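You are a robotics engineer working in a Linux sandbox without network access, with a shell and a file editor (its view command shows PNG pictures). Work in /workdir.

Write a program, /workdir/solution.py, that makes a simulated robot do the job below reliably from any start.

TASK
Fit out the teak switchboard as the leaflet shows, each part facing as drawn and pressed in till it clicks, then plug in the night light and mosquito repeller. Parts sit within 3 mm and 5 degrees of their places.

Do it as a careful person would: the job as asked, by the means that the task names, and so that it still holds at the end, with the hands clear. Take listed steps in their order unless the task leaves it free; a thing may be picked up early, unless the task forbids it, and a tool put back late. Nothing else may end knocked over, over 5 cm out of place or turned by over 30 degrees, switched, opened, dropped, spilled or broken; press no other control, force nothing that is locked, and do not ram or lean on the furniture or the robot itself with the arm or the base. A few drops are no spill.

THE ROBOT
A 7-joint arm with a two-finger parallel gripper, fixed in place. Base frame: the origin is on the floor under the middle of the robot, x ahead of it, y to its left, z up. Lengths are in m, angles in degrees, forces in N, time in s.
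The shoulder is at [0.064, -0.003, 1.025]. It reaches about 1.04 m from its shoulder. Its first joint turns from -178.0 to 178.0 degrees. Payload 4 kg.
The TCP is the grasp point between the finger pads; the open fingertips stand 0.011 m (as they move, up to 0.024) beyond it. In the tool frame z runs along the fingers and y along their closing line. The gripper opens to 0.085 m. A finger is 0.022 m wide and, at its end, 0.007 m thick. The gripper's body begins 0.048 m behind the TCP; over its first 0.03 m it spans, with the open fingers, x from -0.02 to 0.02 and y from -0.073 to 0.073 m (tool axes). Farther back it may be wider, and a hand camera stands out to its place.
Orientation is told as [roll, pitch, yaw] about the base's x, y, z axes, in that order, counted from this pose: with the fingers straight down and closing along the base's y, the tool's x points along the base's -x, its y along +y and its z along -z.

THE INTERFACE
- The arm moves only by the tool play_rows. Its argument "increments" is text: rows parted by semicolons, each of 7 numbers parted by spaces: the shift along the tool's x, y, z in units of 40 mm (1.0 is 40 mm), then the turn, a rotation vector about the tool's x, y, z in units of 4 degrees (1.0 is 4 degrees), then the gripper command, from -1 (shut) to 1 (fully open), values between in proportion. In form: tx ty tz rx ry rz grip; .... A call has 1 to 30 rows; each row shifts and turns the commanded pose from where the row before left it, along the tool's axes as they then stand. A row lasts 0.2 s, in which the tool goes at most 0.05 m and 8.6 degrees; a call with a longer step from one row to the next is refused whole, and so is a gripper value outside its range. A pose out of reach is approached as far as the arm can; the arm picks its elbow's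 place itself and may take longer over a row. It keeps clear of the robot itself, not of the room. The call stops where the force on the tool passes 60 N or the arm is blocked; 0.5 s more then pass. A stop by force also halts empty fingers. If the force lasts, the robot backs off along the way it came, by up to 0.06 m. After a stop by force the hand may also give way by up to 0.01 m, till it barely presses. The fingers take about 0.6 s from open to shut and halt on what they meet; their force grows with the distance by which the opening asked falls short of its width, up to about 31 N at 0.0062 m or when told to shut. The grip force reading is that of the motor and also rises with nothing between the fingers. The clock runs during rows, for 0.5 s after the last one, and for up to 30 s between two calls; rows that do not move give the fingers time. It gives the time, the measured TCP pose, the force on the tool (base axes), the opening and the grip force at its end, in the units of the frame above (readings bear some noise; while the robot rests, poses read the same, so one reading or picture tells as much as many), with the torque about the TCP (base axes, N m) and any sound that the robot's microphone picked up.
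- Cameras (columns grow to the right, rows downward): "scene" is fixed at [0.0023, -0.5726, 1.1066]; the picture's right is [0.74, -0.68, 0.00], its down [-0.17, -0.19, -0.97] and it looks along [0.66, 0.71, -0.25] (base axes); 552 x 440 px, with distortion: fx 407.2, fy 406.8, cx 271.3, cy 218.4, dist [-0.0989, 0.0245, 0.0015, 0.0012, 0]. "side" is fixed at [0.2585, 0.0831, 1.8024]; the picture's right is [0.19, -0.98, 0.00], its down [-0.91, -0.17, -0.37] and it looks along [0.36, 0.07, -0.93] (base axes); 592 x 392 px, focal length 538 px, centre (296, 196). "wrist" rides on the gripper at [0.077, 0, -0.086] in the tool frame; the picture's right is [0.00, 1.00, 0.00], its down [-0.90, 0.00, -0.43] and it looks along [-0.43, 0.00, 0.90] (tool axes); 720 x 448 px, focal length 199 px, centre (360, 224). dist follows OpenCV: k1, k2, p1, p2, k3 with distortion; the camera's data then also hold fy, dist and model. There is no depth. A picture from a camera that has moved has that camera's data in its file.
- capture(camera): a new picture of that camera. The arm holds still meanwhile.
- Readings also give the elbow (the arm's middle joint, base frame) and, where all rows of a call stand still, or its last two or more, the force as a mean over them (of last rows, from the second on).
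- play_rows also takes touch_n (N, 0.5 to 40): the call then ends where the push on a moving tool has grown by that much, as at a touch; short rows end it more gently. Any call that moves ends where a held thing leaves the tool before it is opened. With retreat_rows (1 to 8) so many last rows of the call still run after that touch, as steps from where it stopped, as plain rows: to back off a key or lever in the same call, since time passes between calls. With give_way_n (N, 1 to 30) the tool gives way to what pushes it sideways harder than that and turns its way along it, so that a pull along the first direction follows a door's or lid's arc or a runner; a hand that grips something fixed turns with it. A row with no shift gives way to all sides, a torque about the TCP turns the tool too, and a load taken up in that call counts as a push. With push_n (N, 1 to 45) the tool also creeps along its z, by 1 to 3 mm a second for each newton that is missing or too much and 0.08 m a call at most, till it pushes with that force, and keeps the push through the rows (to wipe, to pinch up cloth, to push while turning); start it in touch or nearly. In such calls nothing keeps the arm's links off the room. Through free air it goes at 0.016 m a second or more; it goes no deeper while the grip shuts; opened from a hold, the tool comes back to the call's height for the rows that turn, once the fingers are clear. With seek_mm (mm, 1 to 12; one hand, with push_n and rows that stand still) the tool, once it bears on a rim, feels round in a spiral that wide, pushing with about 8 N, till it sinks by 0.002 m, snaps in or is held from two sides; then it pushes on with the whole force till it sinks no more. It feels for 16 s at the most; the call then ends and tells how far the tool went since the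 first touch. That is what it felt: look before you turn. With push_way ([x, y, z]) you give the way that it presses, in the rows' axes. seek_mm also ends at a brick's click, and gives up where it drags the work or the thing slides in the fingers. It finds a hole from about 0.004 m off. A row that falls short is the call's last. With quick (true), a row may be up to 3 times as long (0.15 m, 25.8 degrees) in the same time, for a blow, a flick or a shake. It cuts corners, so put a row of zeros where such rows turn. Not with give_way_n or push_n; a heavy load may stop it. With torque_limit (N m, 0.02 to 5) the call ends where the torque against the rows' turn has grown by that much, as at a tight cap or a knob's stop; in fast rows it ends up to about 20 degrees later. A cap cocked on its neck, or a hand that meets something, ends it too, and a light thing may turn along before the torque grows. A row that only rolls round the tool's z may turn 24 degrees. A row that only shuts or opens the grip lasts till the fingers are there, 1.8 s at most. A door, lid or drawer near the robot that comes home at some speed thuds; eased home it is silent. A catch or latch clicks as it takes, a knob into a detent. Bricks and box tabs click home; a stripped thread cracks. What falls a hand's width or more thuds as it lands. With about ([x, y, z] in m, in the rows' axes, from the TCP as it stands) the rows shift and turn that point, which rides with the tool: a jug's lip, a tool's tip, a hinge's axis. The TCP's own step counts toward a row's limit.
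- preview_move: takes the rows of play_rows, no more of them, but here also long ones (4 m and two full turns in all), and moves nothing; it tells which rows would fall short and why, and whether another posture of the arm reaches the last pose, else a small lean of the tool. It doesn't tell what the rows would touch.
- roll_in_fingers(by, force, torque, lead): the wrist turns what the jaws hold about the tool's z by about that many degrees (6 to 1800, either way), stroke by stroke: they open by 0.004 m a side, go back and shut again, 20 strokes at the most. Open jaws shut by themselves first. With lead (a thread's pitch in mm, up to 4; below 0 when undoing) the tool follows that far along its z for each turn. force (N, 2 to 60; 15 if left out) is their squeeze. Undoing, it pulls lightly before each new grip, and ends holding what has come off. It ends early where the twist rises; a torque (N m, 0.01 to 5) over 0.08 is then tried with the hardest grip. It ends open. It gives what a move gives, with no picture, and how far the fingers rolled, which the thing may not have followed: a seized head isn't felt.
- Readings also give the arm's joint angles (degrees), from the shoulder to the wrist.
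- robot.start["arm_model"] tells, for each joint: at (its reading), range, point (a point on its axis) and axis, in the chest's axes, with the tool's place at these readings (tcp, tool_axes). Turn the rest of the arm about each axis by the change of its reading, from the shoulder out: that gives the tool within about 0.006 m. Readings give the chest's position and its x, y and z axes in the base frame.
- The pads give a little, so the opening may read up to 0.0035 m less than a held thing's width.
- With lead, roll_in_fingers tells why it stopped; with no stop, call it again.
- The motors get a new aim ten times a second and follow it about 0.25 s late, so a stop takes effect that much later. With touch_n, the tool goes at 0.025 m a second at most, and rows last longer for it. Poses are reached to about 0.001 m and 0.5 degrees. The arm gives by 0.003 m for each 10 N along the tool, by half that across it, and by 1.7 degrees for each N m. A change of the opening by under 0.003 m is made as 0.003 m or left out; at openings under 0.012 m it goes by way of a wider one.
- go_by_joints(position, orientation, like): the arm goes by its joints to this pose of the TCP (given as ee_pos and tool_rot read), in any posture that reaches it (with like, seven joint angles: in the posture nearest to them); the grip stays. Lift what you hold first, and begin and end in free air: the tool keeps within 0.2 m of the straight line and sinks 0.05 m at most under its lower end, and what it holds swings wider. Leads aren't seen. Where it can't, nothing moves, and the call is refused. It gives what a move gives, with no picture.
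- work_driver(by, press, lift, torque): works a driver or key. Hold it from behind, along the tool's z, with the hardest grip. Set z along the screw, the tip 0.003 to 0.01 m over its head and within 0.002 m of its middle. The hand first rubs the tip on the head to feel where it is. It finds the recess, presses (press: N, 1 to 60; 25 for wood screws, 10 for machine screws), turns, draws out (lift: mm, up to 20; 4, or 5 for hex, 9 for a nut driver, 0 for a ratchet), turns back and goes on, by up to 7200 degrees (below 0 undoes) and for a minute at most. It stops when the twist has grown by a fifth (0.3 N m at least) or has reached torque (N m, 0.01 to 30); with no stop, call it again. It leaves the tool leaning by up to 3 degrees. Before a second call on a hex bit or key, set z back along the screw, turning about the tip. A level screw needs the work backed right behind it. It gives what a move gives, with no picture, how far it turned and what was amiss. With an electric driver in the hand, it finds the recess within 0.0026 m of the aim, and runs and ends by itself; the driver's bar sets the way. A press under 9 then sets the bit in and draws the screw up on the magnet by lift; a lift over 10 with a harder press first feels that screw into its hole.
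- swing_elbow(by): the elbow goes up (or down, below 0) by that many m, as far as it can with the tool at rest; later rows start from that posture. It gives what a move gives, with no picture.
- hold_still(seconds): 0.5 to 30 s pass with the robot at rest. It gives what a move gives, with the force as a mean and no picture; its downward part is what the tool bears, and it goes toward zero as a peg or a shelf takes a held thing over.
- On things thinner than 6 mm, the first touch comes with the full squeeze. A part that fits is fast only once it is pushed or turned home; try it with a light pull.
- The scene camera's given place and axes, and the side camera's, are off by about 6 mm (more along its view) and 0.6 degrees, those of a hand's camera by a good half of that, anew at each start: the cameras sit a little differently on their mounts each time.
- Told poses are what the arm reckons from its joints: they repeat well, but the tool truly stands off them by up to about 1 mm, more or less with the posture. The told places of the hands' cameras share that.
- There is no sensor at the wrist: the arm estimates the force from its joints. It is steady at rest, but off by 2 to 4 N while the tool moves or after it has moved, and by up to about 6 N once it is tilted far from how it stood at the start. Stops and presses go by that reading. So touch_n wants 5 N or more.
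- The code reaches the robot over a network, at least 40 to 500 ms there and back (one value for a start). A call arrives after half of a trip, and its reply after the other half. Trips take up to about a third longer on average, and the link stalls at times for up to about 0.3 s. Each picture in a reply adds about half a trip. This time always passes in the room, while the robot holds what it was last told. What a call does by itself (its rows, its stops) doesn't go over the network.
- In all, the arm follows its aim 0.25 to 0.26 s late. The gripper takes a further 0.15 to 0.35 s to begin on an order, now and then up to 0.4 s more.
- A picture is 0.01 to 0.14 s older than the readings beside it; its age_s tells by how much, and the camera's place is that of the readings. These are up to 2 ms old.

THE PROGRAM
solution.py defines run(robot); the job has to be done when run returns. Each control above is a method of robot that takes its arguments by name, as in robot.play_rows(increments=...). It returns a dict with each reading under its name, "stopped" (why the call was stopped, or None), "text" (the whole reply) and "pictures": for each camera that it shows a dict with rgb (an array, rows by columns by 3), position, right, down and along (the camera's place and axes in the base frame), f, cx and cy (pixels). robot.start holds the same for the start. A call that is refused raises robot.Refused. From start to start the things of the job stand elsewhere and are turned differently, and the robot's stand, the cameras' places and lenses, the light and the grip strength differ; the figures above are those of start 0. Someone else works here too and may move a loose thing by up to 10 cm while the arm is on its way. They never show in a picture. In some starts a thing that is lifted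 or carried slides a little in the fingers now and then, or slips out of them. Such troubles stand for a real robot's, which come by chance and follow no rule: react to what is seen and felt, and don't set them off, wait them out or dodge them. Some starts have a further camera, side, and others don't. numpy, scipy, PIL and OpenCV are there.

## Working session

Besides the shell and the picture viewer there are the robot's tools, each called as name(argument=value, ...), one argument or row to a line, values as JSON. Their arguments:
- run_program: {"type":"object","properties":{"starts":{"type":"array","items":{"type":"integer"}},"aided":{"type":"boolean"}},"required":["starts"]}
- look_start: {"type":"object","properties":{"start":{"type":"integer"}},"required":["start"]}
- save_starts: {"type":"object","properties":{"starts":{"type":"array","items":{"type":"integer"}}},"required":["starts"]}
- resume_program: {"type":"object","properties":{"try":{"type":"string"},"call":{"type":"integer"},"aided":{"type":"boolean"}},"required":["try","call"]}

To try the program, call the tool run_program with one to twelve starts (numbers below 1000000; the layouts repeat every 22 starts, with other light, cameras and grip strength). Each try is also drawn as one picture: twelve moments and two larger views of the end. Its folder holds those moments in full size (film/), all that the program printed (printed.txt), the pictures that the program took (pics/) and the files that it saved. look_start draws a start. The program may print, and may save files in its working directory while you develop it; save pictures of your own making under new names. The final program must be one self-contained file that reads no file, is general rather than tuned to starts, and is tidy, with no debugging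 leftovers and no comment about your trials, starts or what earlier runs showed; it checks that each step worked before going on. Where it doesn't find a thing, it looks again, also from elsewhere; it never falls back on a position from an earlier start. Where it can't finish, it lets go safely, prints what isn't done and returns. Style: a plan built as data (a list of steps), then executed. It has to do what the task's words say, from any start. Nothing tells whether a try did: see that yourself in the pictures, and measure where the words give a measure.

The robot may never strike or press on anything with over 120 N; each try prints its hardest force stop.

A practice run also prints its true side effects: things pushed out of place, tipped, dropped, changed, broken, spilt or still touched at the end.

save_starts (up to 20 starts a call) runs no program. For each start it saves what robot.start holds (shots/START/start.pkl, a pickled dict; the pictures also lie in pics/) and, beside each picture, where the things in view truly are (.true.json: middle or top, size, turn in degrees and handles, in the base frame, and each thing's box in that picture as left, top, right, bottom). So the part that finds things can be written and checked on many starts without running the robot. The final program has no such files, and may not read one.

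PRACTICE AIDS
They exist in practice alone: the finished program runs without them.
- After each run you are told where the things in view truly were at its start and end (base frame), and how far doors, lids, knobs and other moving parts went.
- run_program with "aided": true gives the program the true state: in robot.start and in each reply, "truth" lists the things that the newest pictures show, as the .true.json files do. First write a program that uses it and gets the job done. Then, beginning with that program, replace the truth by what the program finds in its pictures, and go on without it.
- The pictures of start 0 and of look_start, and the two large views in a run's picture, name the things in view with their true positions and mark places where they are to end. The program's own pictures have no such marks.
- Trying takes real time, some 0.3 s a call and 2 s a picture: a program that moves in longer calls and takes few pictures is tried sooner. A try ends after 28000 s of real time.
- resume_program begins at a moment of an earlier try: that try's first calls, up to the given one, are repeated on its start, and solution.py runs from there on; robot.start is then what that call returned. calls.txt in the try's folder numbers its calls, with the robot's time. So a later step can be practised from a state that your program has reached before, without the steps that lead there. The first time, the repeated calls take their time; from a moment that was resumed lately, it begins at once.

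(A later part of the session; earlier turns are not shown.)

```bash
cd /workdir && cat src/20_vision.py
```

```text
# ---------------------------------------------------------------- pictures

def told_pose(picture):
    u, _, vt = np.linalg.svd(np.c_[picture["right"], picture["down"], picture["along"]])
    return pose(picture["position"], u @ vt)


class Camera:
    """What is known of the hand camera: its place on the tool, the error of that, and how it shows colours."""

    def __init__(self, picture, tool):
        self.place = inverse(tool) @ told_pose(picture)
        self.error, self.doubt, self.table = np.eye(4), 6, colour_table(1.05 * MAT_COLOUR, 0.05)

    def balance(self, views, things):
        mat = np.vstack([view.rgb[::8, ::8][view.render(things, stride=8)[0] == MAT] for view in views])
        self.table = colour_table(np.median(mat, axis=0))


class View:
    """A picture of the hand camera, with the pose it was taken from."""

    def __init__(self, camera, picture, opening):
        self.rgb = picture["rgb"].astype(np.float32)
        self.focal, self.centre = picture["f"], np.array([picture["cx"], picture["cy"]]) - 0.5
        self.size, self.code = np.array(self.rgb.shape[1::-1]), colour_code(self.rgb)
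        self.told, self.opening = told_pose(picture), opening
        self.tool = self.told @ inverse(camera.place)
        self.correct(camera)

    def correct(self, camera):
        self.pose, self.table = self.told @ camera.error, camera.table
        self.hand = [Thing("hand", Model(hand_solids(self.opening, camera.doubt)), self.tool)]

    def cover(self, held):
        """From now on count a held thing as part of the hand."""
        grown = [Solid("hand", (s.points + 1.2 * MM * np.sign(s.points - s.middle)) / MM) for s in held.model.solids]
        self.hand = [*self.hand, Thing("hand", Model(grown), held.pose)]

    @property
    def eye(self):
        return self.pose[:3, 3]

    def project(self, points):
        local = (points - self.eye) @ self.pose[:3, :3]
        return local[..., :2] / np.maximum(local[..., 2:], 1e-3) * self.focal + self.centre

    def depth(self, point):
        return (point - self.eye) @ self.pose[:3, 2]

    def inside(self, pixels, border=0):
        return np.all((pixels >= border) & (pixels < self.size - 1 - border), axis=-1)

    def trace(self, things, pixels):
        """What each pixel should show: its colour, its nearness (1 / depth), the thing and the solid."""
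        rays = np.c_[(pixels - self.centre) / self.focal, np.ones(len(pixels))] @ self.pose[:3, :3].T
        ways = unit(rays)
        colour, nearness = np.full(len(rays), OTHER), np.zeros(len(rays))
        owner, piece = np.full(len(rays), -1), np.full(len(rays), -1)
        for number, thing in enumerate([*things, *self.hand]):
            to = thing.middle - self.eye
            chosen = np.flatnonzero((ways @ to) ** 2 >= to @ to - thing.model.radius ** 2)
            if len(chosen):
                back = inverse(thing.pose)
                index, near = cast(thing.model.solids, apply(back, self.eye), rays[chosen] @ back[:3, :3].T)
                first = near > nearness[chosen]
                chosen, index = chosen[first], index[first]
                colour[chosen] = np.array([COLOURS.index(s.colour) for s in thing.model.solids])[index]
                nearness[chosen], owner[chosen], piece[chosen] = near[first], number, index
        return colour, nearness, owner, piece

    def render(self, things, low=(0, 0), high=None, stride=1):
        high = self.size if high is None else high
        u, v = np.meshgrid(np.arange(low[0], high[0], stride), np.arange(low[1], high[1], stride))
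        return [layer.reshape(u.shape) for layer in self.trace(things, np.c_[u.ravel(), v.ravel()].astype(float))]

    def evidence(self, colour, expected, code):
        """How much better a colour explains these pixels than what is expected there."""
        usual = np.maximum(self.table[expected, code], self.table[MAT, code] - 1.5)
        return np.clip(self.table[colour, code] - usual, -4, 4) * (expected != HAND)


class Window:
    """The evidence for the colours of a model in the part of a picture around a point."""

    def __init__(self, view, model, point, others, reach=0.015):
        self.view, self.model = view, model
        corners = view.project(point + (model.radius + reach) * 1.1 * DIRECTIONS[::6])
        self.low = np.clip(corners.min(0), 0, view.size - 2).astype(int)
        self.high = np.clip(corners.max(0), self.low + 2, view.size).astype(int)
        expected, self.nearness = view.render(others, self.low, self.high)[:2]
        code = view.code[self.low[1]:self.high[1], self.low[0]:self.high[0]]
        self.open = (expected != HAND) & (self.nearness * (view.depth(point) - 0.6 * model.radius) < 1)
        self.maps = np.array([view.evidence(c, expected, code) * self.open for c in model.colours])
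        self.scale = view.focal / max(view.depth(point), 0.03)

    def blurred(self, blur):
        maps = [cv2.GaussianBlur(m, (0, 0), max(0.5, blur * self.scale)) for m in self.maps.astype(np.float32)]
        return np.pad(maps, ((0, 0), (1, 1), (1, 1)))

    def rough(self, maps, rotations, origins, count, shifts=np.zeros((1, 3))):
        """Evidence (times m^2) for many poses at once, each at several shifts, from a few surface points."""
        points, colours, areas = self.model.silhouettes
        middles = origins + rotations @ self.model.middle
        seen_from = (np.einsum("nij,ni->nj", rotations, self.view.eye - middles) @ DIRECTIONS.T).argmax(1)
        pixels = self.view.project(points[seen_from, :count] @ rotations.transpose(0, 2, 1) + origins[:, None])
        pixels = (pixels - self.low + 1.5).astype(np.float32)
        layer = colours[seen_from, :count] * maps[0].size
        height, width = maps.shape[1:]
        scores = []
        for du, dv in self.view.project(middles.mean(0) + shifts) - self.view.project(middles.mean(0)):
            u = np.clip(pixels[..., 0] + np.float32(du), 0, width - 1).astype(np.int32)
            v = np.clip(pixels[..., 1] + np.float32(dv), 0, height - 1).astype(np.int32)
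            scores.append(maps.take(layer + v * width + u).mean(1))
        return np.array(scores).T * areas[seen_from, None]

    def exact(self, thing):
        """Sums over the pixels that the thing would cover (in m^2): of evidence, of area, and of how much better
        its small details (marks, pins) explain theirs than its main colour would."""
        colour, nearness, owner, _ = self.view.render([thing], self.low, self.high)
        v, u = np.nonzero((owner == 0) & self.open & (nearness > 0.99 * self.nearness))
        slant = self.view.depth(thing.middle) / np.linalg.norm(thing.middle - self.view.eye)
        gained = self.maps[np.searchsorted(self.model.colours, colour[v, u]), v, u]
        plain = self.maps[self.model.colours.index(COLOURS.index(self.model.solids[0].colour)), v, u]
        detail = np.isin(colour[v, u], self.model.details)
        return np.array([gained.sum(), len(u), (gained - np.maximum(plain, 0))[detail].sum()]) * slant / self.scale ** 2


# ---------------------------------------------------------------- fitting outlines

def outline(thing, view, others):
    """Points on the thing's visible outlines: in its own frame, as pixels, their outward normals, their colours."""
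    parts = []
    for number, solid in enumerate(thing.model.solids):
        world = apply(thing.pose, solid.points)
        depth, pixels = view.depth(world), view.project(world)
        if depth.min() < 0.005:
            continue
        a = cv2.convexHull(pixels.astype(np.float32), returnPoints=False)[:, 0]
        b = np.roll(a, -1)
        side = pixels[b] - pixels[a]
        length = np.linalg.norm(side, axis=1) + 1e-9
        ends = np.cumsum(length)
        step = max(2.0, ends[-1] / 400)
        along = np.arange(step / 2, ends[-1], step)
        k = np.searchsorted(ends, along)
        share = 1 - (ends[k] - along) / length[k]
        true_share = share * depth[a[k]] / (share * depth[a[k]] + (1 - share) * depth[b[k]])
        local = solid.points[a[k]] + true_share[:, None] * (solid.points[b[k]] - solid.points[a[k]])
        parts.append(np.c_[local, pixels[a[k]] + share[:, None] * side[k], side[k, ::-1] * [1, -1] / length[k, None],
                           np.full(len(k), number)])
    rows = np.vstack(parts) if parts else np.zeros((0, 8))
    rows = rows[view.inside(rows[:, 3:5], 8)]
    pixels, normals = rows[:, 3:5], rows[:, 5:7]
    colour, nearness, owner, piece = (layer.reshape(2, -1) for layer in view.trace(
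        [thing, *others], np.vstack([pixels - 1.2 * normals, pixels + 1.5 * normals])))
    good = (owner[0] == 0) & (piece[0] == rows[:, 7]) & (colour[0] != colour[1]) & (colour[1] != HAND)
    return rows[good, :3], pixels[good], normals[good], colour[0, good]


def find_edges(thing, view, others, reach):
    """Look across each outline for the true edge: the points (own frame), the edge's pixels and the normals."""
    points, pixels, normals, colours = outline(thing, view, others)
    if not len(points):
        return points, pixels, normals
    offsets = np.arange(-reach - 2, reach + 2.01, 0.5)
    line = (pixels[:, None] + offsets[:, None] * normals[:, None]).astype(np.float32)
    beside = (0.7 * normals[:, None, ::-1] * [1, -1]).astype(np.float32)
    profile = sum(cv2.remap(view.rgb, line + k * beside, None, cv2.INTER_CUBIC) for k in (-1, 0, 1)) / 3
    nearest = np.clip(np.rint(line).astype(int), 0, view.size - 1)
    likely = view.table[colours[:, None], view.code[nearest[..., 1], nearest[..., 0]]]
    step = np.linalg.norm(profile[:, 5:-1] - profile[:, 1:-5], axis=2)
    middle, offsets = step[:, 1:-1], offsets[4:-4]
    peak = (middle >= step[:, :-2]) & (middle >= step[:, 2:]) & (middle > 12)
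    fitting = np.clip(likely[:, :-8] - likely[:, 8:], -1.5, 2.5)
    merit = np.where(peak, 0.5 * np.log(middle + 1) + 0.5 * fitting - 0.7 * (offsets / reach) ** 2, -np.inf)
    rows, k = np.flatnonzero(peak.any(1)), merit.argmax(1)[peak.any(1)]
    before, best, after = step[rows, k], step[rows, k + 1], step[rows, k + 2]
    found = offsets[k] + 0.25 * (before - after) / np.minimum(before - 2 * best + after, -1e-6)
    return points[rows], pixels[rows] + found[:, None] * normals[rows], normals[rows]


def edge_errors(view, at, edges):
    """Pixels between outline and edges, and how they grow with a twist of the thing and of the camera."""
    points, pixels, normals = edges
    relative = inverse(view.pose) @ at
    seen = apply(relative, points)
    flat = seen[:, :2] / seen[:, 2:]
    errors = ((flat * view.focal + view.centre - pixels) * normals).sum(1)
    slope = np.c_[normals, -(normals * flat).sum(1)] * view.focal / seen[:, 2:]
    own = slope @ relative[:3, :3]
    return errors, np.c_[own, np.cross(points, own)], -np.c_[slope, np.cross(seen, slope)]


def edge_weights(errors, reach):
    """Stray edges count little, and since neighbours err alike a picture counts as some forty edge points."""
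    return 1 / (1 + (errors / (0.25 * reach)) ** 2) / (0.15 * reach) ** 2 * min(1.0, 40 / max(len(errors), 1))


def spread(millimetres, degrees):
    return np.r_[np.multiply(millimetres, MM) * np.ones(3), np.radians(degrees) * np.ones(3)]


def fit(thing, views, others, sigma=spread(10, 20), frame=None, prior=None, reaches=(4, 3, 2, 2)):
    """Move a thing's outlines onto the edges in the views. It is held to a prior pose by sigma, in a frame's axes."""
    at = thing.pose
    prior = at if prior is None else prior
    axes = np.eye(3) if frame is None else frame[:3, :3].T @ prior[:3, :3]
    hold = np.kron(np.eye(2), axes) / sigma[:, None]
    for reach in reaches:
        found = [find_edges(thing.at(at), view, others, reach) for view in views]
        for _ in range(4):
            A, b = hold.T @ hold, -hold.T @ hold @ to_twist(inverse(prior) @ at)
            for view, edges in zip(views, found):
                errors, J, _ = edge_errors(view, at, edges)
                weighted = J.T * edge_weights(errors, reach)
                A, b = A + weighted @ J, b - weighted @ errors
            at = at @ from_twist(np.linalg.solve(A, b))
    return thing.at(at)


def outline_share(thing, views, others, fewest=20):
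    """The share of a thing's visible outlines that lie on edges."""
    close = total = 0
    for view in views:
        total += len(outline(thing, view, others)[0])
        close += np.sum(abs(edge_errors(view, thing.pose, find_edges(thing, view, others, 2))[0]) < 1.0)
    return close / max(total, fewest)


def calibrate(case, views, others, height=None):
    """Fit the level case and the camera's error on its mount together; the case's height may be known by touch."""
    at, mount, free = case.pose, np.eye(4), [0, 1, 2, 5]
    hold = np.diag(np.r_[0, 0, 0 if height is None else (0.05 * MM) ** -2, 0, spread(4, 0.5) ** -2])
    for reach in (12, 8, 5, 3, 2, 2):
        found = [find_edges(case.at(at), view, others, reach) for view in views]
        for _ in range(5):
            A, b = hold.copy(), -hold @ np.r_[0, 0, at[2, 3] - (height or 0), 0, to_twist(mount)]
            for view, edges in zip(views, found):
                errors, own, camera = edge_errors(view, at, edges)
                J = np.c_[own[:, free], camera]
                weighted = J.T * edge_weights(errors, reach) * 4 * min(1, len(errors) / 400)
                A, b = A + weighted @ J, b - weighted @ errors
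            step = np.linalg.solve(A + 1e-3 * np.eye(10), b)
            at, mount = at @ from_twist(np.r_[step[:3], 0, 0, step[3]]), mount @ from_twist(step[4:])
            for view in views:
                view.pose = view.told @ mount
    return case.at(at), mount


# ---------------------------------------------------------------- finding things

Sighting = namedtuple("Sighting", "thing evidence match details")
ANY_TURN = np.array([Rotation.align_vectors([d], [Z])[0].as_matrix() @ turn(Z, a)
                     for d in sphere_points(110) for a in range(0, 360, 20)])


def best_views(views, point, count):
    """The views that show a point best: near, from above, not behind the hand."""
    def merit(view):
        pixel = view.project(point)
        if not view.inside(pixel, 15) or view.trace([], pixel[None])[0][0] == HAND:
            return 0
        to = view.eye - point
        return to[2] / (to @ to)
    return [view for worth, view in sorted(((merit(v), v) for v in views), key=lambda p: -p[0])[:count] if worth > 0]


def judge(thing, windows):
    evidence, area, details = sum(window.exact(thing) for window in windows)
    return Sighting(thing, (evidence + 2 * details) / len(windows), evidence / max(area, 2e-4), details / len(windows))


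def climb(windows, at, shift, angle, rounds=9):
    """Improve a pose by trying many small changes of it, less and less bold. Returns the pose and its evidence."""
    rng, middle = np.random.default_rng(1), windows[0].model.middle
    maps = [window.blurred(1.2 * MM) for window in windows]
    rotation, centre = at[:3, :3], apply(at, middle)
    for k in range(rounds):
        twists = rng.normal(size=(140, 6)) * spread(shift / MM, angle) * 0.76 ** k
        twists[0] = 0
        rotations = Rotation.from_rotvec(twists[:, 3:]).as_matrix() @ rotation
        origins = centre + twists[:, :3] - rotations @ middle
        scores = sum(w.rough(m, rotations, origins, 160)[:, 0] for w, m in zip(windows, maps))
        best = twists[np.argsort(-scores)[:7]].mean(0)
        rotation, centre = Rotation.from_rotvec(best[3:]).as_matrix() @ rotation, centre + best[:3]
    return pose(centre - rotation @ middle, rotation), scores.max() / len(windows)


def face(thing, views, others, windows):
    """Fit a thing in each of the turns that look alike. Returns the best, and its lead in evidence over the next."""
    fitted = fit(thing, views, others)
    turned = [fit(fitted.at(fitted.pose @ T), views, others, reaches=(3, 2)) for T in thing.model.alike[1:]]
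    ranked = sorted((judge(t, windows) for t in [fitted, *turned]), key=lambda s: -s.evidence)
    return ranked[0], ranked[0].evidence - ranked[1].evidence if turned else np.inf


class Hunch:
    """The guess that a spot of a part's main colour is that part; cheaply scored in every turn, pursued if good."""

    def __init__(self, name, point, views, others):
        self.name, self.point, self.others, self.views = name, point, others, best_views(views, point, 4)
        self.model, self.score = MODELS[name], 0
        if self.views:
            self.windows = [Window(view, self.model, point, others, 0.025) for view in self.views]
            shifts = np.array(list(itertools.product((-6, 0, 6), (-6, 0, 6), (-12, -4, 4)))) * MM
            origins = point - ANY_TURN @ self.model.solids[0].middle
            scores = np.mean([w.rough(w.blurred(2.5 * MM), ANY_TURN, origins, 32, shifts) for w in self.windows[:3]], 0)
            self.scores, self.origins, self.score = scores.max(1), origins + shifts[scores.argmax(1)], scores.max()

    def pursue(self):
        scores, starts = self.scores.copy(), []
        while len(starts) < 6 and scores.max() > 0.7 * self.score:
            k = scores.argmax()
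            starts.append(climb(self.windows, pose(self.origins[k], ANY_TURN[k]), 4 * MM, 12))
            for T in self.model.same + self.model.alike:
                scores[np.einsum("nij,ij->n", ANY_TURN, ANY_TURN[k] @ T[:3, :3]) > 1 + 2 * np.cos(0.7)] = -np.inf
        starts.sort(key=lambda start: -start[1])
        fitted = [judge(fit(Thing(self.name, self.model, at), self.views, self.others), self.windows)
                  for at, score in starts[:3] if score >= starts[0][1] - 0.15 * abs(starts[0][1])]
        return face(max(fitted, key=lambda s: s.evidence).thing, self.views, self.others, self.windows)[0]


def spots(counts, views, known, bench):
    """For each colour so many points over the table where the views agree on it and nothing known explains it."""
    x, y = np.meshgrid(np.arange(-0.54, 0.68, 4 * MM), np.arange(-0.28, 0.2, 4 * MM))
    grid = apply(bench, np.stack([np.stack([x, y, np.full_like(x, z * MM)], -1) for z in (-40, -28, -14, 4, 24)]))
    totals, weights = {colour: np.zeros(grid.shape[:3]) for colour in counts}, np.full(grid.shape[:3], 0.2)
    for view in views:
        expected, nearness = view.render(known, stride=3)[:2]
        pixels, down = view.project(grid), unit(view.eye - grid)[..., 2]
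        u, v = np.moveaxis(np.clip(pixels / 3 + 0.5, 0, view.size // 3 - 1).astype(int), -1, 0)
        weight = down.clip(0) ** 3 * view.inside(pixels)
        weight *= (expected[v, u] != HAND) & (nearness[v, u] * (view.depth(grid) - 0.02) < 1)
        weights += weight
        for colour, total in totals.items():
            total += weight * view.evidence(COLOURS.index(colour), expected, view.code[::3, ::3])[v, u]
    found = {colour: [] for colour in counts}
    for colour, total in totals.items():
        layers = np.array([cv2.GaussianBlur(layer, (0, 0), 1.3) for layer in np.maximum(total / weights, -1)])
        strength = layers.max(0)
        while len(found[colour]) < counts[colour] and strength.max() > 0.2:
            row, column = np.unravel_index(strength.argmax(), strength.shape)
            found[colour].append(grid[layers[:, row, column].argmax(), row, column])
            strength[np.hypot(x - x[row, column], y - y[row, column]) < 0.03] = -np.inf
    return found


def overlap(a, b):
    """Whether two things would stand in each other."""
    def pierces(first, second):
        middles = apply(inverse(second.pose) @ first.pose, [s.middle for s in first.model.solids if not s.mark])
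        return any(np.all(abs(middles - s.middle) < s.half + MM, axis=1).any() for s in second.model.solids)
    return pierces(a, b) or pierces(b, a)


def convincing(sighting, views, others):
    """A part is taken as seen if both its colours and its outlines are there."""
    return sighting.match > 0.8 and sighting.match * outline_share(sighting.thing, views, others) > 0.9


def still_there(thing, views, others):
    """Whether the views leave room for the belief that a thing is where it was."""
    windows = [Window(view, thing.model, thing.middle, others, 0) for view in best_views(views, thing.middle, 2)]
    evidence, area, _ = sum((window.exact(thing) for window in windows), np.zeros(3))
    return area < 2.5e-4 or evidence > 0.25 * area


def find_parts(names, views, known, bench):
    """Look for small parts of these names (one for each mention) among the known things; returns those found."""
    wanted, found = list(names), []
    while wanted:
        colours, others, count = [MODELS[name].solids[0].colour for name in wanted], known + found, len(found)
        pale = colours.count("white") + colours.count("yellow")
        places = spots({c: 3 + (pale if c == "white" else 0) for c in colours}, views, others, bench)
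        hunches = [Hunch(name, point, views, others) for name in sorted(set(wanted))
                   for point in places[MODELS[name].solids[0].colour]]
        sightings = []
        for hunch in sorted((h for h in hunches if h.score > 3e-4), key=lambda h: -h.score):
            rivals = [h.score for h in hunches if np.linalg.norm(h.point - hunch.point) < 0.02]
            peers = sorted((s.evidence for s in sightings if s.thing.name == hunch.name), reverse=True)
            ample = len(peers) > wanted.count(hunch.name) and peers[wanted.count(hunch.name)] > 2 * hunch.score
            if hunch.score > 0.7 * max(rivals) and not ample:
                sighting = hunch.pursue()
                if convincing(sighting, hunch.views, others):
                    sightings.append(sighting)
        sightings.sort(key=lambda s: -s.evidence)
        for rank, (thing, *_) in enumerate(sightings):
            if thing.name in wanted and not any(overlap(thing, s.thing) for s in sightings[:rank]):
                wanted.remove(thing.name)
                found.append(thing)
        if len(found) == count:
            break
    return found


def tints(rgb):
    """Lightness, redness and blueness, on scales that a change of light only shifts."""
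    red, green, blue = np.moveaxis(np.log(np.asarray(rgb, np.float32) + 30), -1, 0)
    return np.stack([green, 4 * (red - green), 2 * (blue - green)], axis=-1)


def from_above(views, points):
    """The colours at points of a level plane, blended from the views."""
    total, weights = 0, 0
    for view in views:
        free = (view.render([], stride=4)[0] != HAND).astype(np.float32)
        pixels, down = view.project(points).astype(np.float32), unit(view.eye - points)[..., 2]
        weight = cv2.remap(free, pixels / 4, None, cv2.INTER_NEAREST) * down.clip(0) ** 8
        total = total + cv2.remap(cv2.blur(view.rgb, (2, 2)), pixels, None, cv2.INTER_LINEAR) * weight[..., None]
        weights = weights + weight[..., None]
    return (total + 1e-5 * MAT_COLOUR) / (weights + 1e-5)


def sweep(model, views, heights, cell):
    """For each height of its top, the level pose at which a long thing seen from above is most like the pictures."""
    half = np.ceil((model.high[:2] + 0.02) / cell).astype(int)
    x, y = np.meshgrid(*[np.arange(-3 * n - 1, 3 * n + 2) * cell / 3 for n in half])
    index = cast(model.solids, 10 * Z, np.c_[x.ravel(), y.ravel(), np.full(x.size, -10.0)])[0].reshape(x.shape)
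    shades = np.array([np.median(SHADES[solid.colour], axis=0) for solid in model.solids] + [MAT_COLOUR])
    plan = cv2.resize(tints(shades)[index], tuple(2 * half + 1), interpolation=cv2.INTER_AREA)
    n, centre, found = int(0.55 / cell), np.mean([view.eye[:2] for view in views], axis=0), []
    x, y = np.meshgrid(*[np.arange(-n, n + 1) * cell] * 2)
    grain = np.random.default_rng(0).normal(0, 0.05, (*x.shape, 3)).astype(np.float32)
    for height in heights:
        picture, best = tints(from_above(views, np.stack([x + centre[0], y + centre[1], 0 * x + height], -1))), []
        for heading in np.arange(0, 180, np.degrees(1.4 * cell / model.radius)):
            turned = cv2.warpAffine(picture, cv2.getRotationMatrix2D((n, n), heading, 1), x.shape,
                                    borderValue=tints(MAT_COLOUR).tolist())
            _, score, _, corner = cv2.minMaxLoc(cv2.matchTemplate(turned + grain, plan, cv2.TM_CCOEFF_NORMED))
            best.append((score, heading, *(corner + half - n) * cell))
        _, heading, along, across = max(best)
        found.append(pose([*centre, height], turn(Z, heading)) @ pose([along, across, -model.solids[0].points[:, 2].max()]))
    return found


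def find_long(thing, views, known, candidates, sigma, least=0.7):
    """The case or the frame at the best of some rough poses, either way round; None if its outlines aren't there."""
    tries = [fit(thing.at(at @ pose(rotation=turn(Z, way))), views, known, sigma, reaches=(8, 6, 4, 3, 2, 2))
             for at in candidates for way in range(0, 360, 180 * len(thing.model.same))]
    shares = [outline_share(found, views, known, 200) for found in tries]
    return tries[np.argmax(shares)] if max(shares) >= least else None


def right_end_up(cap, views):
    """The round cap with its bore at the end that shows one, and spun so that its y axis is level."""
    rings = np.array([[r * np.cos(a), r * np.sin(a), 0] for r in (1, 3, 4.5, 7, 8.5, 10) for a in np.arange(12) / 1.9])
    vote = 0
    for view, (end, sign) in itertools.product(views, ((cap.model.low[2], -1), (cap.model.high[2], 1))):
        points = apply(cap.pose, rings * MM + end * Z)
        facing, pixels = sign * unit(view.eye - points[0]) @ cap.pose[:3, 2], view.project(points)
        if facing > 0.4 and view.inside(pixels).all():
            light = np.log(cv2.remap(view.rgb, pixels[None].astype(np.float32), None, cv2.INTER_LINEAR)[0].sum(1) + 30)
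            vote += sign * facing * (light[:36].std() - light[36:].std() - 0.06)
    axis = cap.pose[:3, 2] * (-1 if vote > 0 else 1)
    level = unit(np.cross(axis, Z if abs(axis[2]) < 0.9 else cap.middle * [1, 1, 0]))
    rotation = np.c_[np.cross(level, axis), level, axis]
    return cap.at(pose(cap.middle - rotation @ cap.model.middle, rotation))




def identify(part, views, others):
    """A part as it lies near where it was seen before (or None), and its lead in evidence over other facings."""
    hunch = Hunch(part.name, apply(part.pose, part.model.solids[0].middle), views, others)
    if not hunch.views:
        return None, 0
    sightings = [face(thing, hunch.views, others, hunch.windows) for thing in (part, hunch.pursue().thing)]
    best, lead = max(sightings, key=lambda pair: pair[0].evidence)
    if not convincing(best, hunch.views, others):
        return None, 0
    return right_end_up(best.thing, views) if part.name == "regulator cap" else best.thing, lead


def fit_held(part, view):
    """A part between the fingers, where it can have slid along the pads and turned about their closing line."""
    view, tip = copy(view), view.tool @ pose(Z * 0.012)
    view.hand, sigma = [], spread((2, 0.3, 2), (0.8, 4, 0.8))
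    best = fit(part, [view], [], sigma, view.tool)
    share = outline_share(best, [view], [])
    if share < 0.6:
        for x, z, angle in itertools.product((0, -6, 6), (0, 6, -6), (0, -14, 14)):
            slid = tip @ pose(np.array([x, 0, z]) * MM, turn(Y, angle)) @ inverse(tip) @ part.pose
            other = fit(part.at(slid), [view], [], 2 * sigma, view.tool, reaches=(6, 4, 3, 2, 2))
            if outline_share(other, [view], []) > share + 0.08:
                best, share = other, outline_share(other, [view], [])
    return best, share
```

```bash
cd /workdir && cat src/30_arm.py src/40_plan.py
```

```text
# ---------------------------------------------------------------- arm

TOOL_ZERO = np.diag([-1.0, 1.0, -1.0])


def read_pose(reading):
    rotation = Rotation.from_euler("xyz", reading["tool_rot"], degrees=True).as_matrix()
    return pose(reading["ee_pos"], rotation @ TOOL_ZERO)


def aim(heading, lean=0.0):
    """Tool axes: fingers down, the camera on the side of the heading, the fingers leaning that way (degrees)."""
    return turn(Z, heading) @ turn(Y, -lean) @ np.diag([1.0, -1.0, -1.0])


class Kinematics:
    """The arm's joints, from the model that the robot gives at the start."""

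    def __init__(self, start):
        model = start["arm_model"]
        self.zero, self.limits = np.radians(model["at"]), np.radians(model["range"])
        self.points = np.array(model["point"]) + start["chest position"]
        self.axes = unit(np.array(model["axis"]))
        self.cross = np.array([np.cross(np.eye(3), axis) for axis in self.axes])
        self.tool = read_pose(start)
        self.shoulder = self.points[1]
        self.upper = np.linalg.norm(self.points[3] - self.points[1])
        self.fore = np.linalg.norm(self.points[5] - self.points[3])
        self.hand = np.linalg.norm(self.tool[:3, 3] - self.points[5])

    def forward(self, joints):
        T, points, axes = np.eye(4), [], []
        for point, axis, K, angle in zip(self.points, self.axes, self.cross, joints - self.zero):
            points.append(apply(T, point))
            axes.append(T[:3, :3] @ axis)
            R = np.eye(3) + np.sin(angle) * K + (1 - np.cos(angle)) * K @ K
            T = T @ pose(point - R @ point, R)
        return T @ self.tool, np.array(points), np.array(axes)

    def postures(self, goals):
        """For many tool poses, nearly the joints that reach them with the elbow up; the last joint is left at 0."""
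        wrist = goals[:, :3, 3] - self.hand * goals[:, :3, 2] - self.shoulder
        span = np.linalg.norm(wrist, axis=1)
        bend = np.arccos(np.clip((span ** 2 - self.upper ** 2 - self.fore ** 2) / (2 * self.upper * self.fore), -1, 1))
        swing = np.arctan2(wrist[:, 1], wrist[:, 0])
        lift = np.arccos(wrist[:, 2] / span) - np.arcsin(self.fore * np.sin(bend) / span)
        x, y, z = Rotation.from_euler("ZY", np.c_[swing, lift + bend]).apply(goals[:, :3, 2], inverse=True).T
        return np.c_[swing, lift, 0 * z, bend, -np.arctan2(y, x), np.arccos(z.clip(-1, 1)), 0 * z]

    def strain(self, goals):
        """A cost for poses near the joints' ends or with a straight wrist; infinite for those out of reach."""
        bend, pitch = np.degrees(self.postures(goals)[:, [3, 5]]).T
        cost = 2 * (ramp(bend, 35, 15) + ramp(bend, 125, 138) + ramp(pitch, 100, 110)) + 5 * ramp(pitch, 30, 8)
        return np.where((bend > 15) & (bend < 138) & (pitch < 110), cost, np.inf)

    def raised(self, goal, height):
        """The pose lifted to a height, and drawn in if the arm does not reach that far up there."""
        up, inward = shifted(goal, Z * max(0, height - goal[2, 3])), unit((self.shoulder - goal[:3, 3]) * [1, 1, 0])
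        tries = np.array([shifted(up, inward * by) for by in np.arange(0, 0.1, 0.01)])
        return tries[np.isfinite(self.strain(tries)).argmax()]

    def solve(self, goal, near):
        """The joints for a pose that are nearest to the given ones and well within their ranges, or None."""
        straight, found = self.postures(goal[None])[0], []
        for joints in (straight, straight * [1, 1, 1, 1, 1, -1, 1] + [0, 0, 0, 0, np.pi, 0, 0]):
            reached, _, axes = self.forward(joints)
            joints[6] = axes[6] @ to_twist(pose(rotation=goal[:3, :3] @ reached[:3, :3].T))[3:]
            joints = self.polish(joints, goal)
            if joints is not None:
                spare = np.degrees(np.ptp(self.limits, axis=1) / 2 - abs(joints - self.limits.mean(1)))
                if spare.min() > 3:
                    way = abs(joints - near) @ [1, 1, 1, 1, 1, 1, 0.3] + abs(joints[4])
                    found.append((way + 20 * ramp(spare[[4, 6]].min(), 15, 3), joints))
        return min(found, key=lambda pair: pair[0])[1] if found else None

    def polish(self, joints, goal):
        for _ in range(12):
            reached, points, axes = self.forward(joints)
            twist = Rotation.from_matrix(goal[:3, :3] @ reached[:3, :3].T).as_rotvec()
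            error = np.r_[goal[:3, 3] - reached[:3, 3], 0.3 * twist]
            if np.linalg.norm(error) < 3e-4:
                return wrap(joints)
            J = np.vstack([np.cross(axes, reached[:3, 3] - points).T, 0.3 * axes.T]) * [1, 1, 0.3, 1, 1, 1, 1]
            joints = joints + J.T @ np.linalg.solve(J @ J.T + 1e-5 * np.eye(6), error) * [1, 1, 0.3, 1, 1, 1, 1]
        return None


def wrap(angle):
    return (angle + np.pi) % (2 * np.pi) - np.pi


class Arm:
    """The robot's controls in terms of tool poses."""

    def __init__(self, robot):
        self.robot, self.kinematics, self.grip, self.clicked = robot, Kinematics(robot.start), 1.0, False
        self.take(robot.start)

    def take(self, reading):
        self.reading, self.tool = reading, read_pose(reading)
        self.joints, self.opening = np.radians(reading["joint angles"]), reading["opening"]
        self.clicked |= any(word in str(reading.get("heard")) for word in ("snap", "click"))
        return reading

    def rows(self, start, goal, step):
        distance, angle = apart(start, goal)
        count = int(max(1, np.ceil(distance / step), np.ceil(angle / min(8.0, 1 + 500 * step))))
        poses = [between(start, goal, i / count) for i in range(count + 1)]
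        return [to_twist(inverse(a) @ b) for a, b in zip(poses, poses[1:])]

    def play(self, rows, **options):
        """Play rows of shift and turn; tell whether they were stopped."""
        scale = np.repeat([1 / 0.04, np.degrees(1) / 4], 3)
        lines = [" ".join(f"{v:.5f}" for v in (*(row * scale), self.grip)) for row in rows]
        for first in range(0, len(lines), 30):
            if self.take(self.robot.play_rows(increments="; ".join(lines[first:first + 30]), **options))["stopped"]:
                return True
        return False

    def glide(self, *goals, step=0.03, rest=1, **options):
        """Go along straight lines; tell whether something stopped the tool."""
        poses = [self.tool, *goals]
        rows = [row for a, b in zip(poses, poses[1:]) for row in self.rows(a, b, step)]
        return self.play(rows + [np.zeros(6)] * rest, **options)

    def settle(self, goal, lift=6 * MM):
        """Come to a pose exactly. The joints stick on tiny moves, so each try comes down from above."""
        for _ in range(3):
            self.glide(shifted(goal, Z * lift), goal, step=2 * MM, rest=2)
            off = goal[:3, 3] - self.tool[:3, 3]
            if np.linalg.norm(off[:2]) < 0.35 * MM and abs(off[2]) < MM and apart(goal, self.tool)[1] < 0.5:
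                return

    def swing(self, goal, joints):
        angles = Rotation.from_matrix(goal[:3, :3] @ TOOL_ZERO).as_euler("xyz", degrees=True)
        try:
            return self.take(self.robot.go_by_joints(position=goal[:3, 3].tolist(), orientation=angles.tolist(),
                                                     like=np.degrees(joints).tolist()))["stopped"]
        except self.robot.Refused:
            return self.glide(goal)

    def must(self, stopped):
        if stopped:
            raise Trouble(f"the arm was stopped: {self.reading['stopped']}")

    def open_to(self, opening):
        grip = float(np.clip(opening / 0.0425 - 1, -1, 1))
        if grip != self.grip:
            self.grip = grip
            self.play([np.zeros(6)])


# ---------------------------------------------------------------- room to move

def hand_room(narrow, wide):
    """Boxes (middle, half size) round the hand between two openings; all but the fingers get room to spare."""
    both = np.reshape([hand_boxes(narrow), hand_boxes(wide)], (2, -1, 3, 2)) * MM
    low, high = both[..., 0].min(0), both[..., 1].max(0)
    half = (high - low) / 2
    half[2:] += 4 * MM
    return np.stack([(low + high) / 2, half], axis=1)


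class Obstacles:
    """Things as boxes."""

    def __init__(self, things):
        solids = [(thing.pose, solid) for thing in things for solid in thing.model.solids if not solid.mark]
        self.middles = np.reshape([apply(at, solid.middle) for at, solid in solids], (-1, 3))
        self.axes = np.reshape([at[:3, :3] for at, _ in solids], (-1, 3, 3))
        self.halves = np.reshape([solid.half for _, solid in solids], (-1, 3))
        self.extents = np.einsum("mij,mj->mi", abs(self.axes), self.halves)

    def gaps(self, tools, rooms, way=np.zeros(3), far=0.012):
        """For each tool pose the least gap, up to far, that boxes riding with it leave while it goes a way."""
        rooms = np.broadcast_to(rooms, (len(tools), *rooms.shape[-3:]))
        way, gaps = np.broadcast_to(way, (len(tools), 3)) / 2, np.full(len(tools), far)
        middles = np.einsum("nij,nkj->nki", tools[:, :3, :3], rooms[:, :, 0]) + (tools[:, :3, 3] + way)[:, None]
        extents = np.einsum("nij,nkj->nki", abs(tools[:, :3, :3]), rooms[:, :, 1]) + abs(way)[:, None] + far
        for middle, axes, half, extent in zip(self.middles, self.axes, self.halves, self.extents):
            n, k = np.nonzero(np.all(abs(middles - middle) < extents + extent, axis=2))
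            if len(n):
                edges = tools[n, :3, :3].transpose(0, 2, 1) @ axes
                across = np.cross(np.eye(3)[:, None], edges[:, None]).reshape(-1, 9, 3)
                normals = unit(np.concatenate([np.eye(3) + 0 * edges, edges, across + 1e-7 * Z], axis=1))
                between_middles = abs(normals @ ((middles[n, k] - middle) @ axes)[..., None])
                own = abs(normals @ edges.transpose(0, 2, 1)) @ rooms[n, k, 1, :, None]
                swept = abs(normals @ (way[n] @ axes)[..., None])
                np.minimum.at(gaps, n, ((between_middles - own - swept)[..., 0] - abs(normals) @ half).max(1))
        return gaps


# ---------------------------------------------------------------- ways to hold and to turn a part

class Grasps:
    """Ways to hold a part: the tool's poses in the part's frame, the widths held, the openings to come with."""

    def __init__(self, rows):
        self.rows = rows
        self.poses, self.widths, self.openings, self.costs = map(np.array, zip(*rows))
        pairs = list(zip(self.widths.round(4), self.openings.round(4)))
        rooms = {pair: hand_room(*pair) for pair in set(pairs)}
        self.rooms = np.array([rooms[pair] for pair in pairs])


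FINGER_PLAY = 9 * MM
PLANE = np.array(list(itertools.product(range(-31, 32, 2), [0], range(-41, 24, 2)))) * MM


def pinches(model, anchor, rotation, offsets):
    """For fingertips at some offsets from an anchor point: the tool's pose, the width held, the opening to come
    with, the area pinched flat, how far the two contacts lie out of line, and their distance from the anchor."""
    solids, reliefs = [solid for solid in model.solids if not solid.mark], []
    for eye in (10 * Y, -10 * Y):
        nearness = cast(solids, anchor + rotation @ eye, (PLANE - eye) @ rotation.T)[1]
        reliefs.append(10 - 10 / np.maximum(nearness, 0.5))
    points = (model.points - anchor) @ rotation
    for tip in offsets:
        beyond = np.maximum(abs(PLANE[:, 0] - tip[0]) - 11 * MM, PLANE[:, 2] - tip[2])
        inner, standing, outer = (np.array([r[beyond < by * MM].max() for r in reliefs]) for by in (-2.9, 0.1, 2.1))
        if inner.min() > 0 and np.all(outer - inner < 2.5 * MM) and tip[2] - points[:, 2].min() < 0.06:
            left, right = ((beyond < 0.1 * MM) & (r > top - 0.7 * MM) for r, top in zip(reliefs, standing))
            width, middle = standing.sum(), (standing[0] - standing[1]) / 2
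            skew = np.linalg.norm(PLANE[left, None] - PLANE[right], axis=2).min()
            yield (pose(anchor + rotation @ (tip + middle * Y - fingertip(width) * Z), rotation), width,
                   2 * abs(points[:, 1] - middle).max() + FINGER_PLAY, np.sum(left & right) * (2 * MM) ** 2, skew,
                   np.linalg.norm(PLANE[left].mean(0) + PLANE[right].mean(0)) / 2)


@cache
def grasps_of(name, rough=False):
    """Grasps square on a part's sides; or rough ones, askew or end to end, that will do to move it."""
    model, rows = MODELS[name], []
    if name == "cover frame":
        width = 2 * model.high[1]
        return Grasps([(pose([side * 45 * MM, 0, fingertip(width) + height * MM], aim(90 - 90 * side)), width,
                        width + FINGER_PLAY, 0.2 * height) for side in (1, -1) for height in (2.5, 4.5)])
    anchors = [s.middle for s in model.solids if s.half.min() > 3.9 * MM and s.rounding < 10 * MM]
    offsets = np.array(list(itertools.product((-6, 0, 6), [0], (-4, -1, 1.2, 3.2, 5.2, 8, 11)))) * MM
    square = [(Y, aim(0)), (X, aim(90))]
    ways = [(axis, R @ turn(X, by)) for axis, R in square for by in (-24, -12, 12, 24)] + [(Z, turn(X, 90))]
    for (axis, R), anchor, angle in itertools.product(ways if rough else square, anchors, range(0, 360, 15 if rough else 10)):
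        rows += pinches(model, anchor, turn(axis, angle) @ R, offsets)
    flipped, found = pose(rotation=turn(Z, 180)), []
    for tool, width, opening, area, skew, lever in rows:
        if opening < 0.08 and (skew < 0.3 * width if rough else area > 70 * MM ** 2):
            cost = 4 * ramp(area / MM ** 2, 280, 40) + lever / (8 * MM) + 12 * skew / width
            found += [(tool, width, opening, cost), (tool @ flipped, width, opening, cost)]
    return Grasps(found)


def rests_of(model):
    """The poses in which a part can be laid down on the plane z = 0, about the origin."""
    rotations = [turn(Y, 90), turn(Y, -90)] + [turn(X, 90), turn(X, -90)] * bool(model.high[0] > 15 * MM)
    if not any(solid.colour == "brass" for solid in model.solids):
        rotations.append(np.eye(3))
    return [pose(-R @ model.middle * [1, 1, 0] - Z * (model.points @ R.T)[:, 2].min(), R) for R in rotations]


def way_out(tools):
    """The direction nearest to straight up in which the fingers slide off a thing between them."""
    closing = tools[..., :3, 1]
    return unit(Z - closing * closing[..., 2:])


Move = namedtuple("Move", "cost grasp place final")
NO_MOVE = Move(np.inf, None, None, False)


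class Planner:
    """Chooses how to take a part and where to put it: in its seat, or on the mat to be taken in another way."""

    HANDLING = 8

    def __init__(self, kinematics, name, bench, firm, loose):
        self.kinematics, self.name, self.bench, self.things = kinematics, name, bench, firm + loose
        self.firm, self.loose, self.grasps = Obstacles(firm), Obstacles(loose), grasps_of(name)

    def costs(self, grasps, at, steepest=62):
        """What it costs to have the hand on the part at a pose, for each grasp."""
        tools, costs = at @ grasps.poses, np.full(len(grasps.poses), np.inf)
        tilt = np.degrees(np.arccos(-tools[:, 2, 2].clip(-1, 1)))
        chosen = np.flatnonzero((tilt < steepest) & (abs(tools[:, 2, 1]) < 0.6))
        if len(chosen):
            tools, way = tools[chosen], 0.05 * way_out(tools[chosen])
            above = tools.copy()
            above[:, :3, 3] += way
            firm, loose = (things.gaps(tools, grasps.rooms[chosen], way) / MM for things in (self.firm, self.loose))
            costs[chosen] = (grasps.costs[chosen] + 5 * (tilt[chosen] / steepest) ** 3
                             + np.maximum(self.kinematics.strain(tools), self.kinematics.strain(above))
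                             + np.where(firm > 0, 2 * ramp(firm, 4, 1.2) + 16 * ramp(firm, 1.2, 0), np.inf)
                             + np.where(loose > -6, 3 * ramp(loose, 8, 1) + 60 * ramp(loose, 1, -6), np.inf))
        return costs

    def seatings(self, grasps, seat, slack):
        """For each grasp the cost of seating the part and the pose at which to let go of it, up to slack too high."""
        choices = list(itertools.product(MODELS[self.name].same, np.arange(0, slack + 0.1, 2)))
        places = np.array([seat @ pose(Z * height * MM) @ same for same, height in choices])
        costs = np.array([self.costs(grasps, place, 47) + 0.25 * height for place, (_, height) in zip(places, choices)])
        return costs.min(0), places[costs.argmin(0)]

    def stages(self, near):
        """Poses in which the part could lie at a few free spots of the mat."""
        x, y = np.meshgrid(np.arange(-400, 401, 20), np.arange(-140, 101, 20))
        points = apply(self.bench, np.c_[x.ravel(), y.ravel(), np.full(x.size, MAT_Z)] * MM)
        standing = Obstacles([Thing("stands", STANDS, self.bench), *(t for t in self.things if t.name != "bench")])
        free = standing.gaps(np.array([pose(point) for point in points]), np.array([[0.03 * Z, 0.03 * Z]]), far=0.07)
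        merit = np.where(free > MODELS[self.name].radius + 4 * MM, free, -np.inf)
        reach = np.linalg.norm((points - self.kinematics.shoulder)[:, :2], axis=1)
        merit -= 0.02 * np.linalg.norm(points - near, axis=1) + 0.15 * abs(reach - 0.55)
        found = []
        while len(found) < 3 and merit.max() > -np.inf:
            found.append(points[merit.argmax()])
            merit[np.linalg.norm(points - found[-1], axis=1) < 0.08] = -np.inf
        return [pose(point, turn(Z, heading)) @ rest for point in found for heading in range(0, 360, 30)
                for rest in rests_of(MODELS[self.name])]

    def choose(self, grasps, taking, seat, slack, near, direct=True):
        """The first move of the cheapest way to seat the part, given the cost of taking it with each grasp."""
        usable = np.flatnonzero(taking < taking.min() + 25)
        if not len(usable):
            return NO_MOVE
        grasps, taking, moves = Grasps([grasps.rows[k] for k in usable]), taking[usable], [NO_MOVE]
        if direct:
            seating, places = self.seatings(grasps, seat, slack)
            best = (taking + seating).argmin()
            moves.append(Move(taking[best] + seating[best], grasps.rows[best], places[best], True))
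        if self.name != "cover frame" and moves[-1].cost > taking.min() + self.HANDLING + 4:
            stages = self.stages(near)
            handling = np.reshape([self.costs(self.grasps, stage) for stage in stages], (-1, len(self.grasps.rows)))
            to_go = (handling + self.seatings(self.grasps, seat, slack)[0]).min(1, initial=1e3)
            for _ in range(2):
                onward = (handling + to_go[:, None]).min(0, initial=1e3) + self.HANDLING
                to_go = np.minimum(to_go, (handling + onward).min(1, initial=1e3))
            for stage, rest in zip(stages, to_go):
                total = taking + self.costs(grasps, stage, 62 if len(taking) > 1 else 72)
                moves.append(Move(total.min() + self.HANDLING + rest, grasps.rows[total.argmin()], stage, False))
        return min(moves, key=lambda move: move.cost)

    def fetch(self, part, seat, slack, failed, direct=True):
        """The best move from where a part lies; tool poses that have failed are shunned."""
        best = NO_MOVE
        for rough in (False, True):
            grasps = grasps_of(self.name, rough)
            taking = self.costs(grasps, part.pose) + 6 * rough
            for tool in failed:
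                others = inverse(tool) @ part.pose @ grasps.poses
                taking += 8 * ((np.linalg.norm(others[:, :3, 3], axis=1) < 0.02) & (others[:, 2, 2] > 0.95))
            best = min(best, self.choose(grasps, taking, seat, slack, part.middle, direct and not rough),
                       key=lambda move: move.cost)
            if best.cost < np.inf and taking.min() < 8 or self.name == "cover frame":
                break
        return best
```

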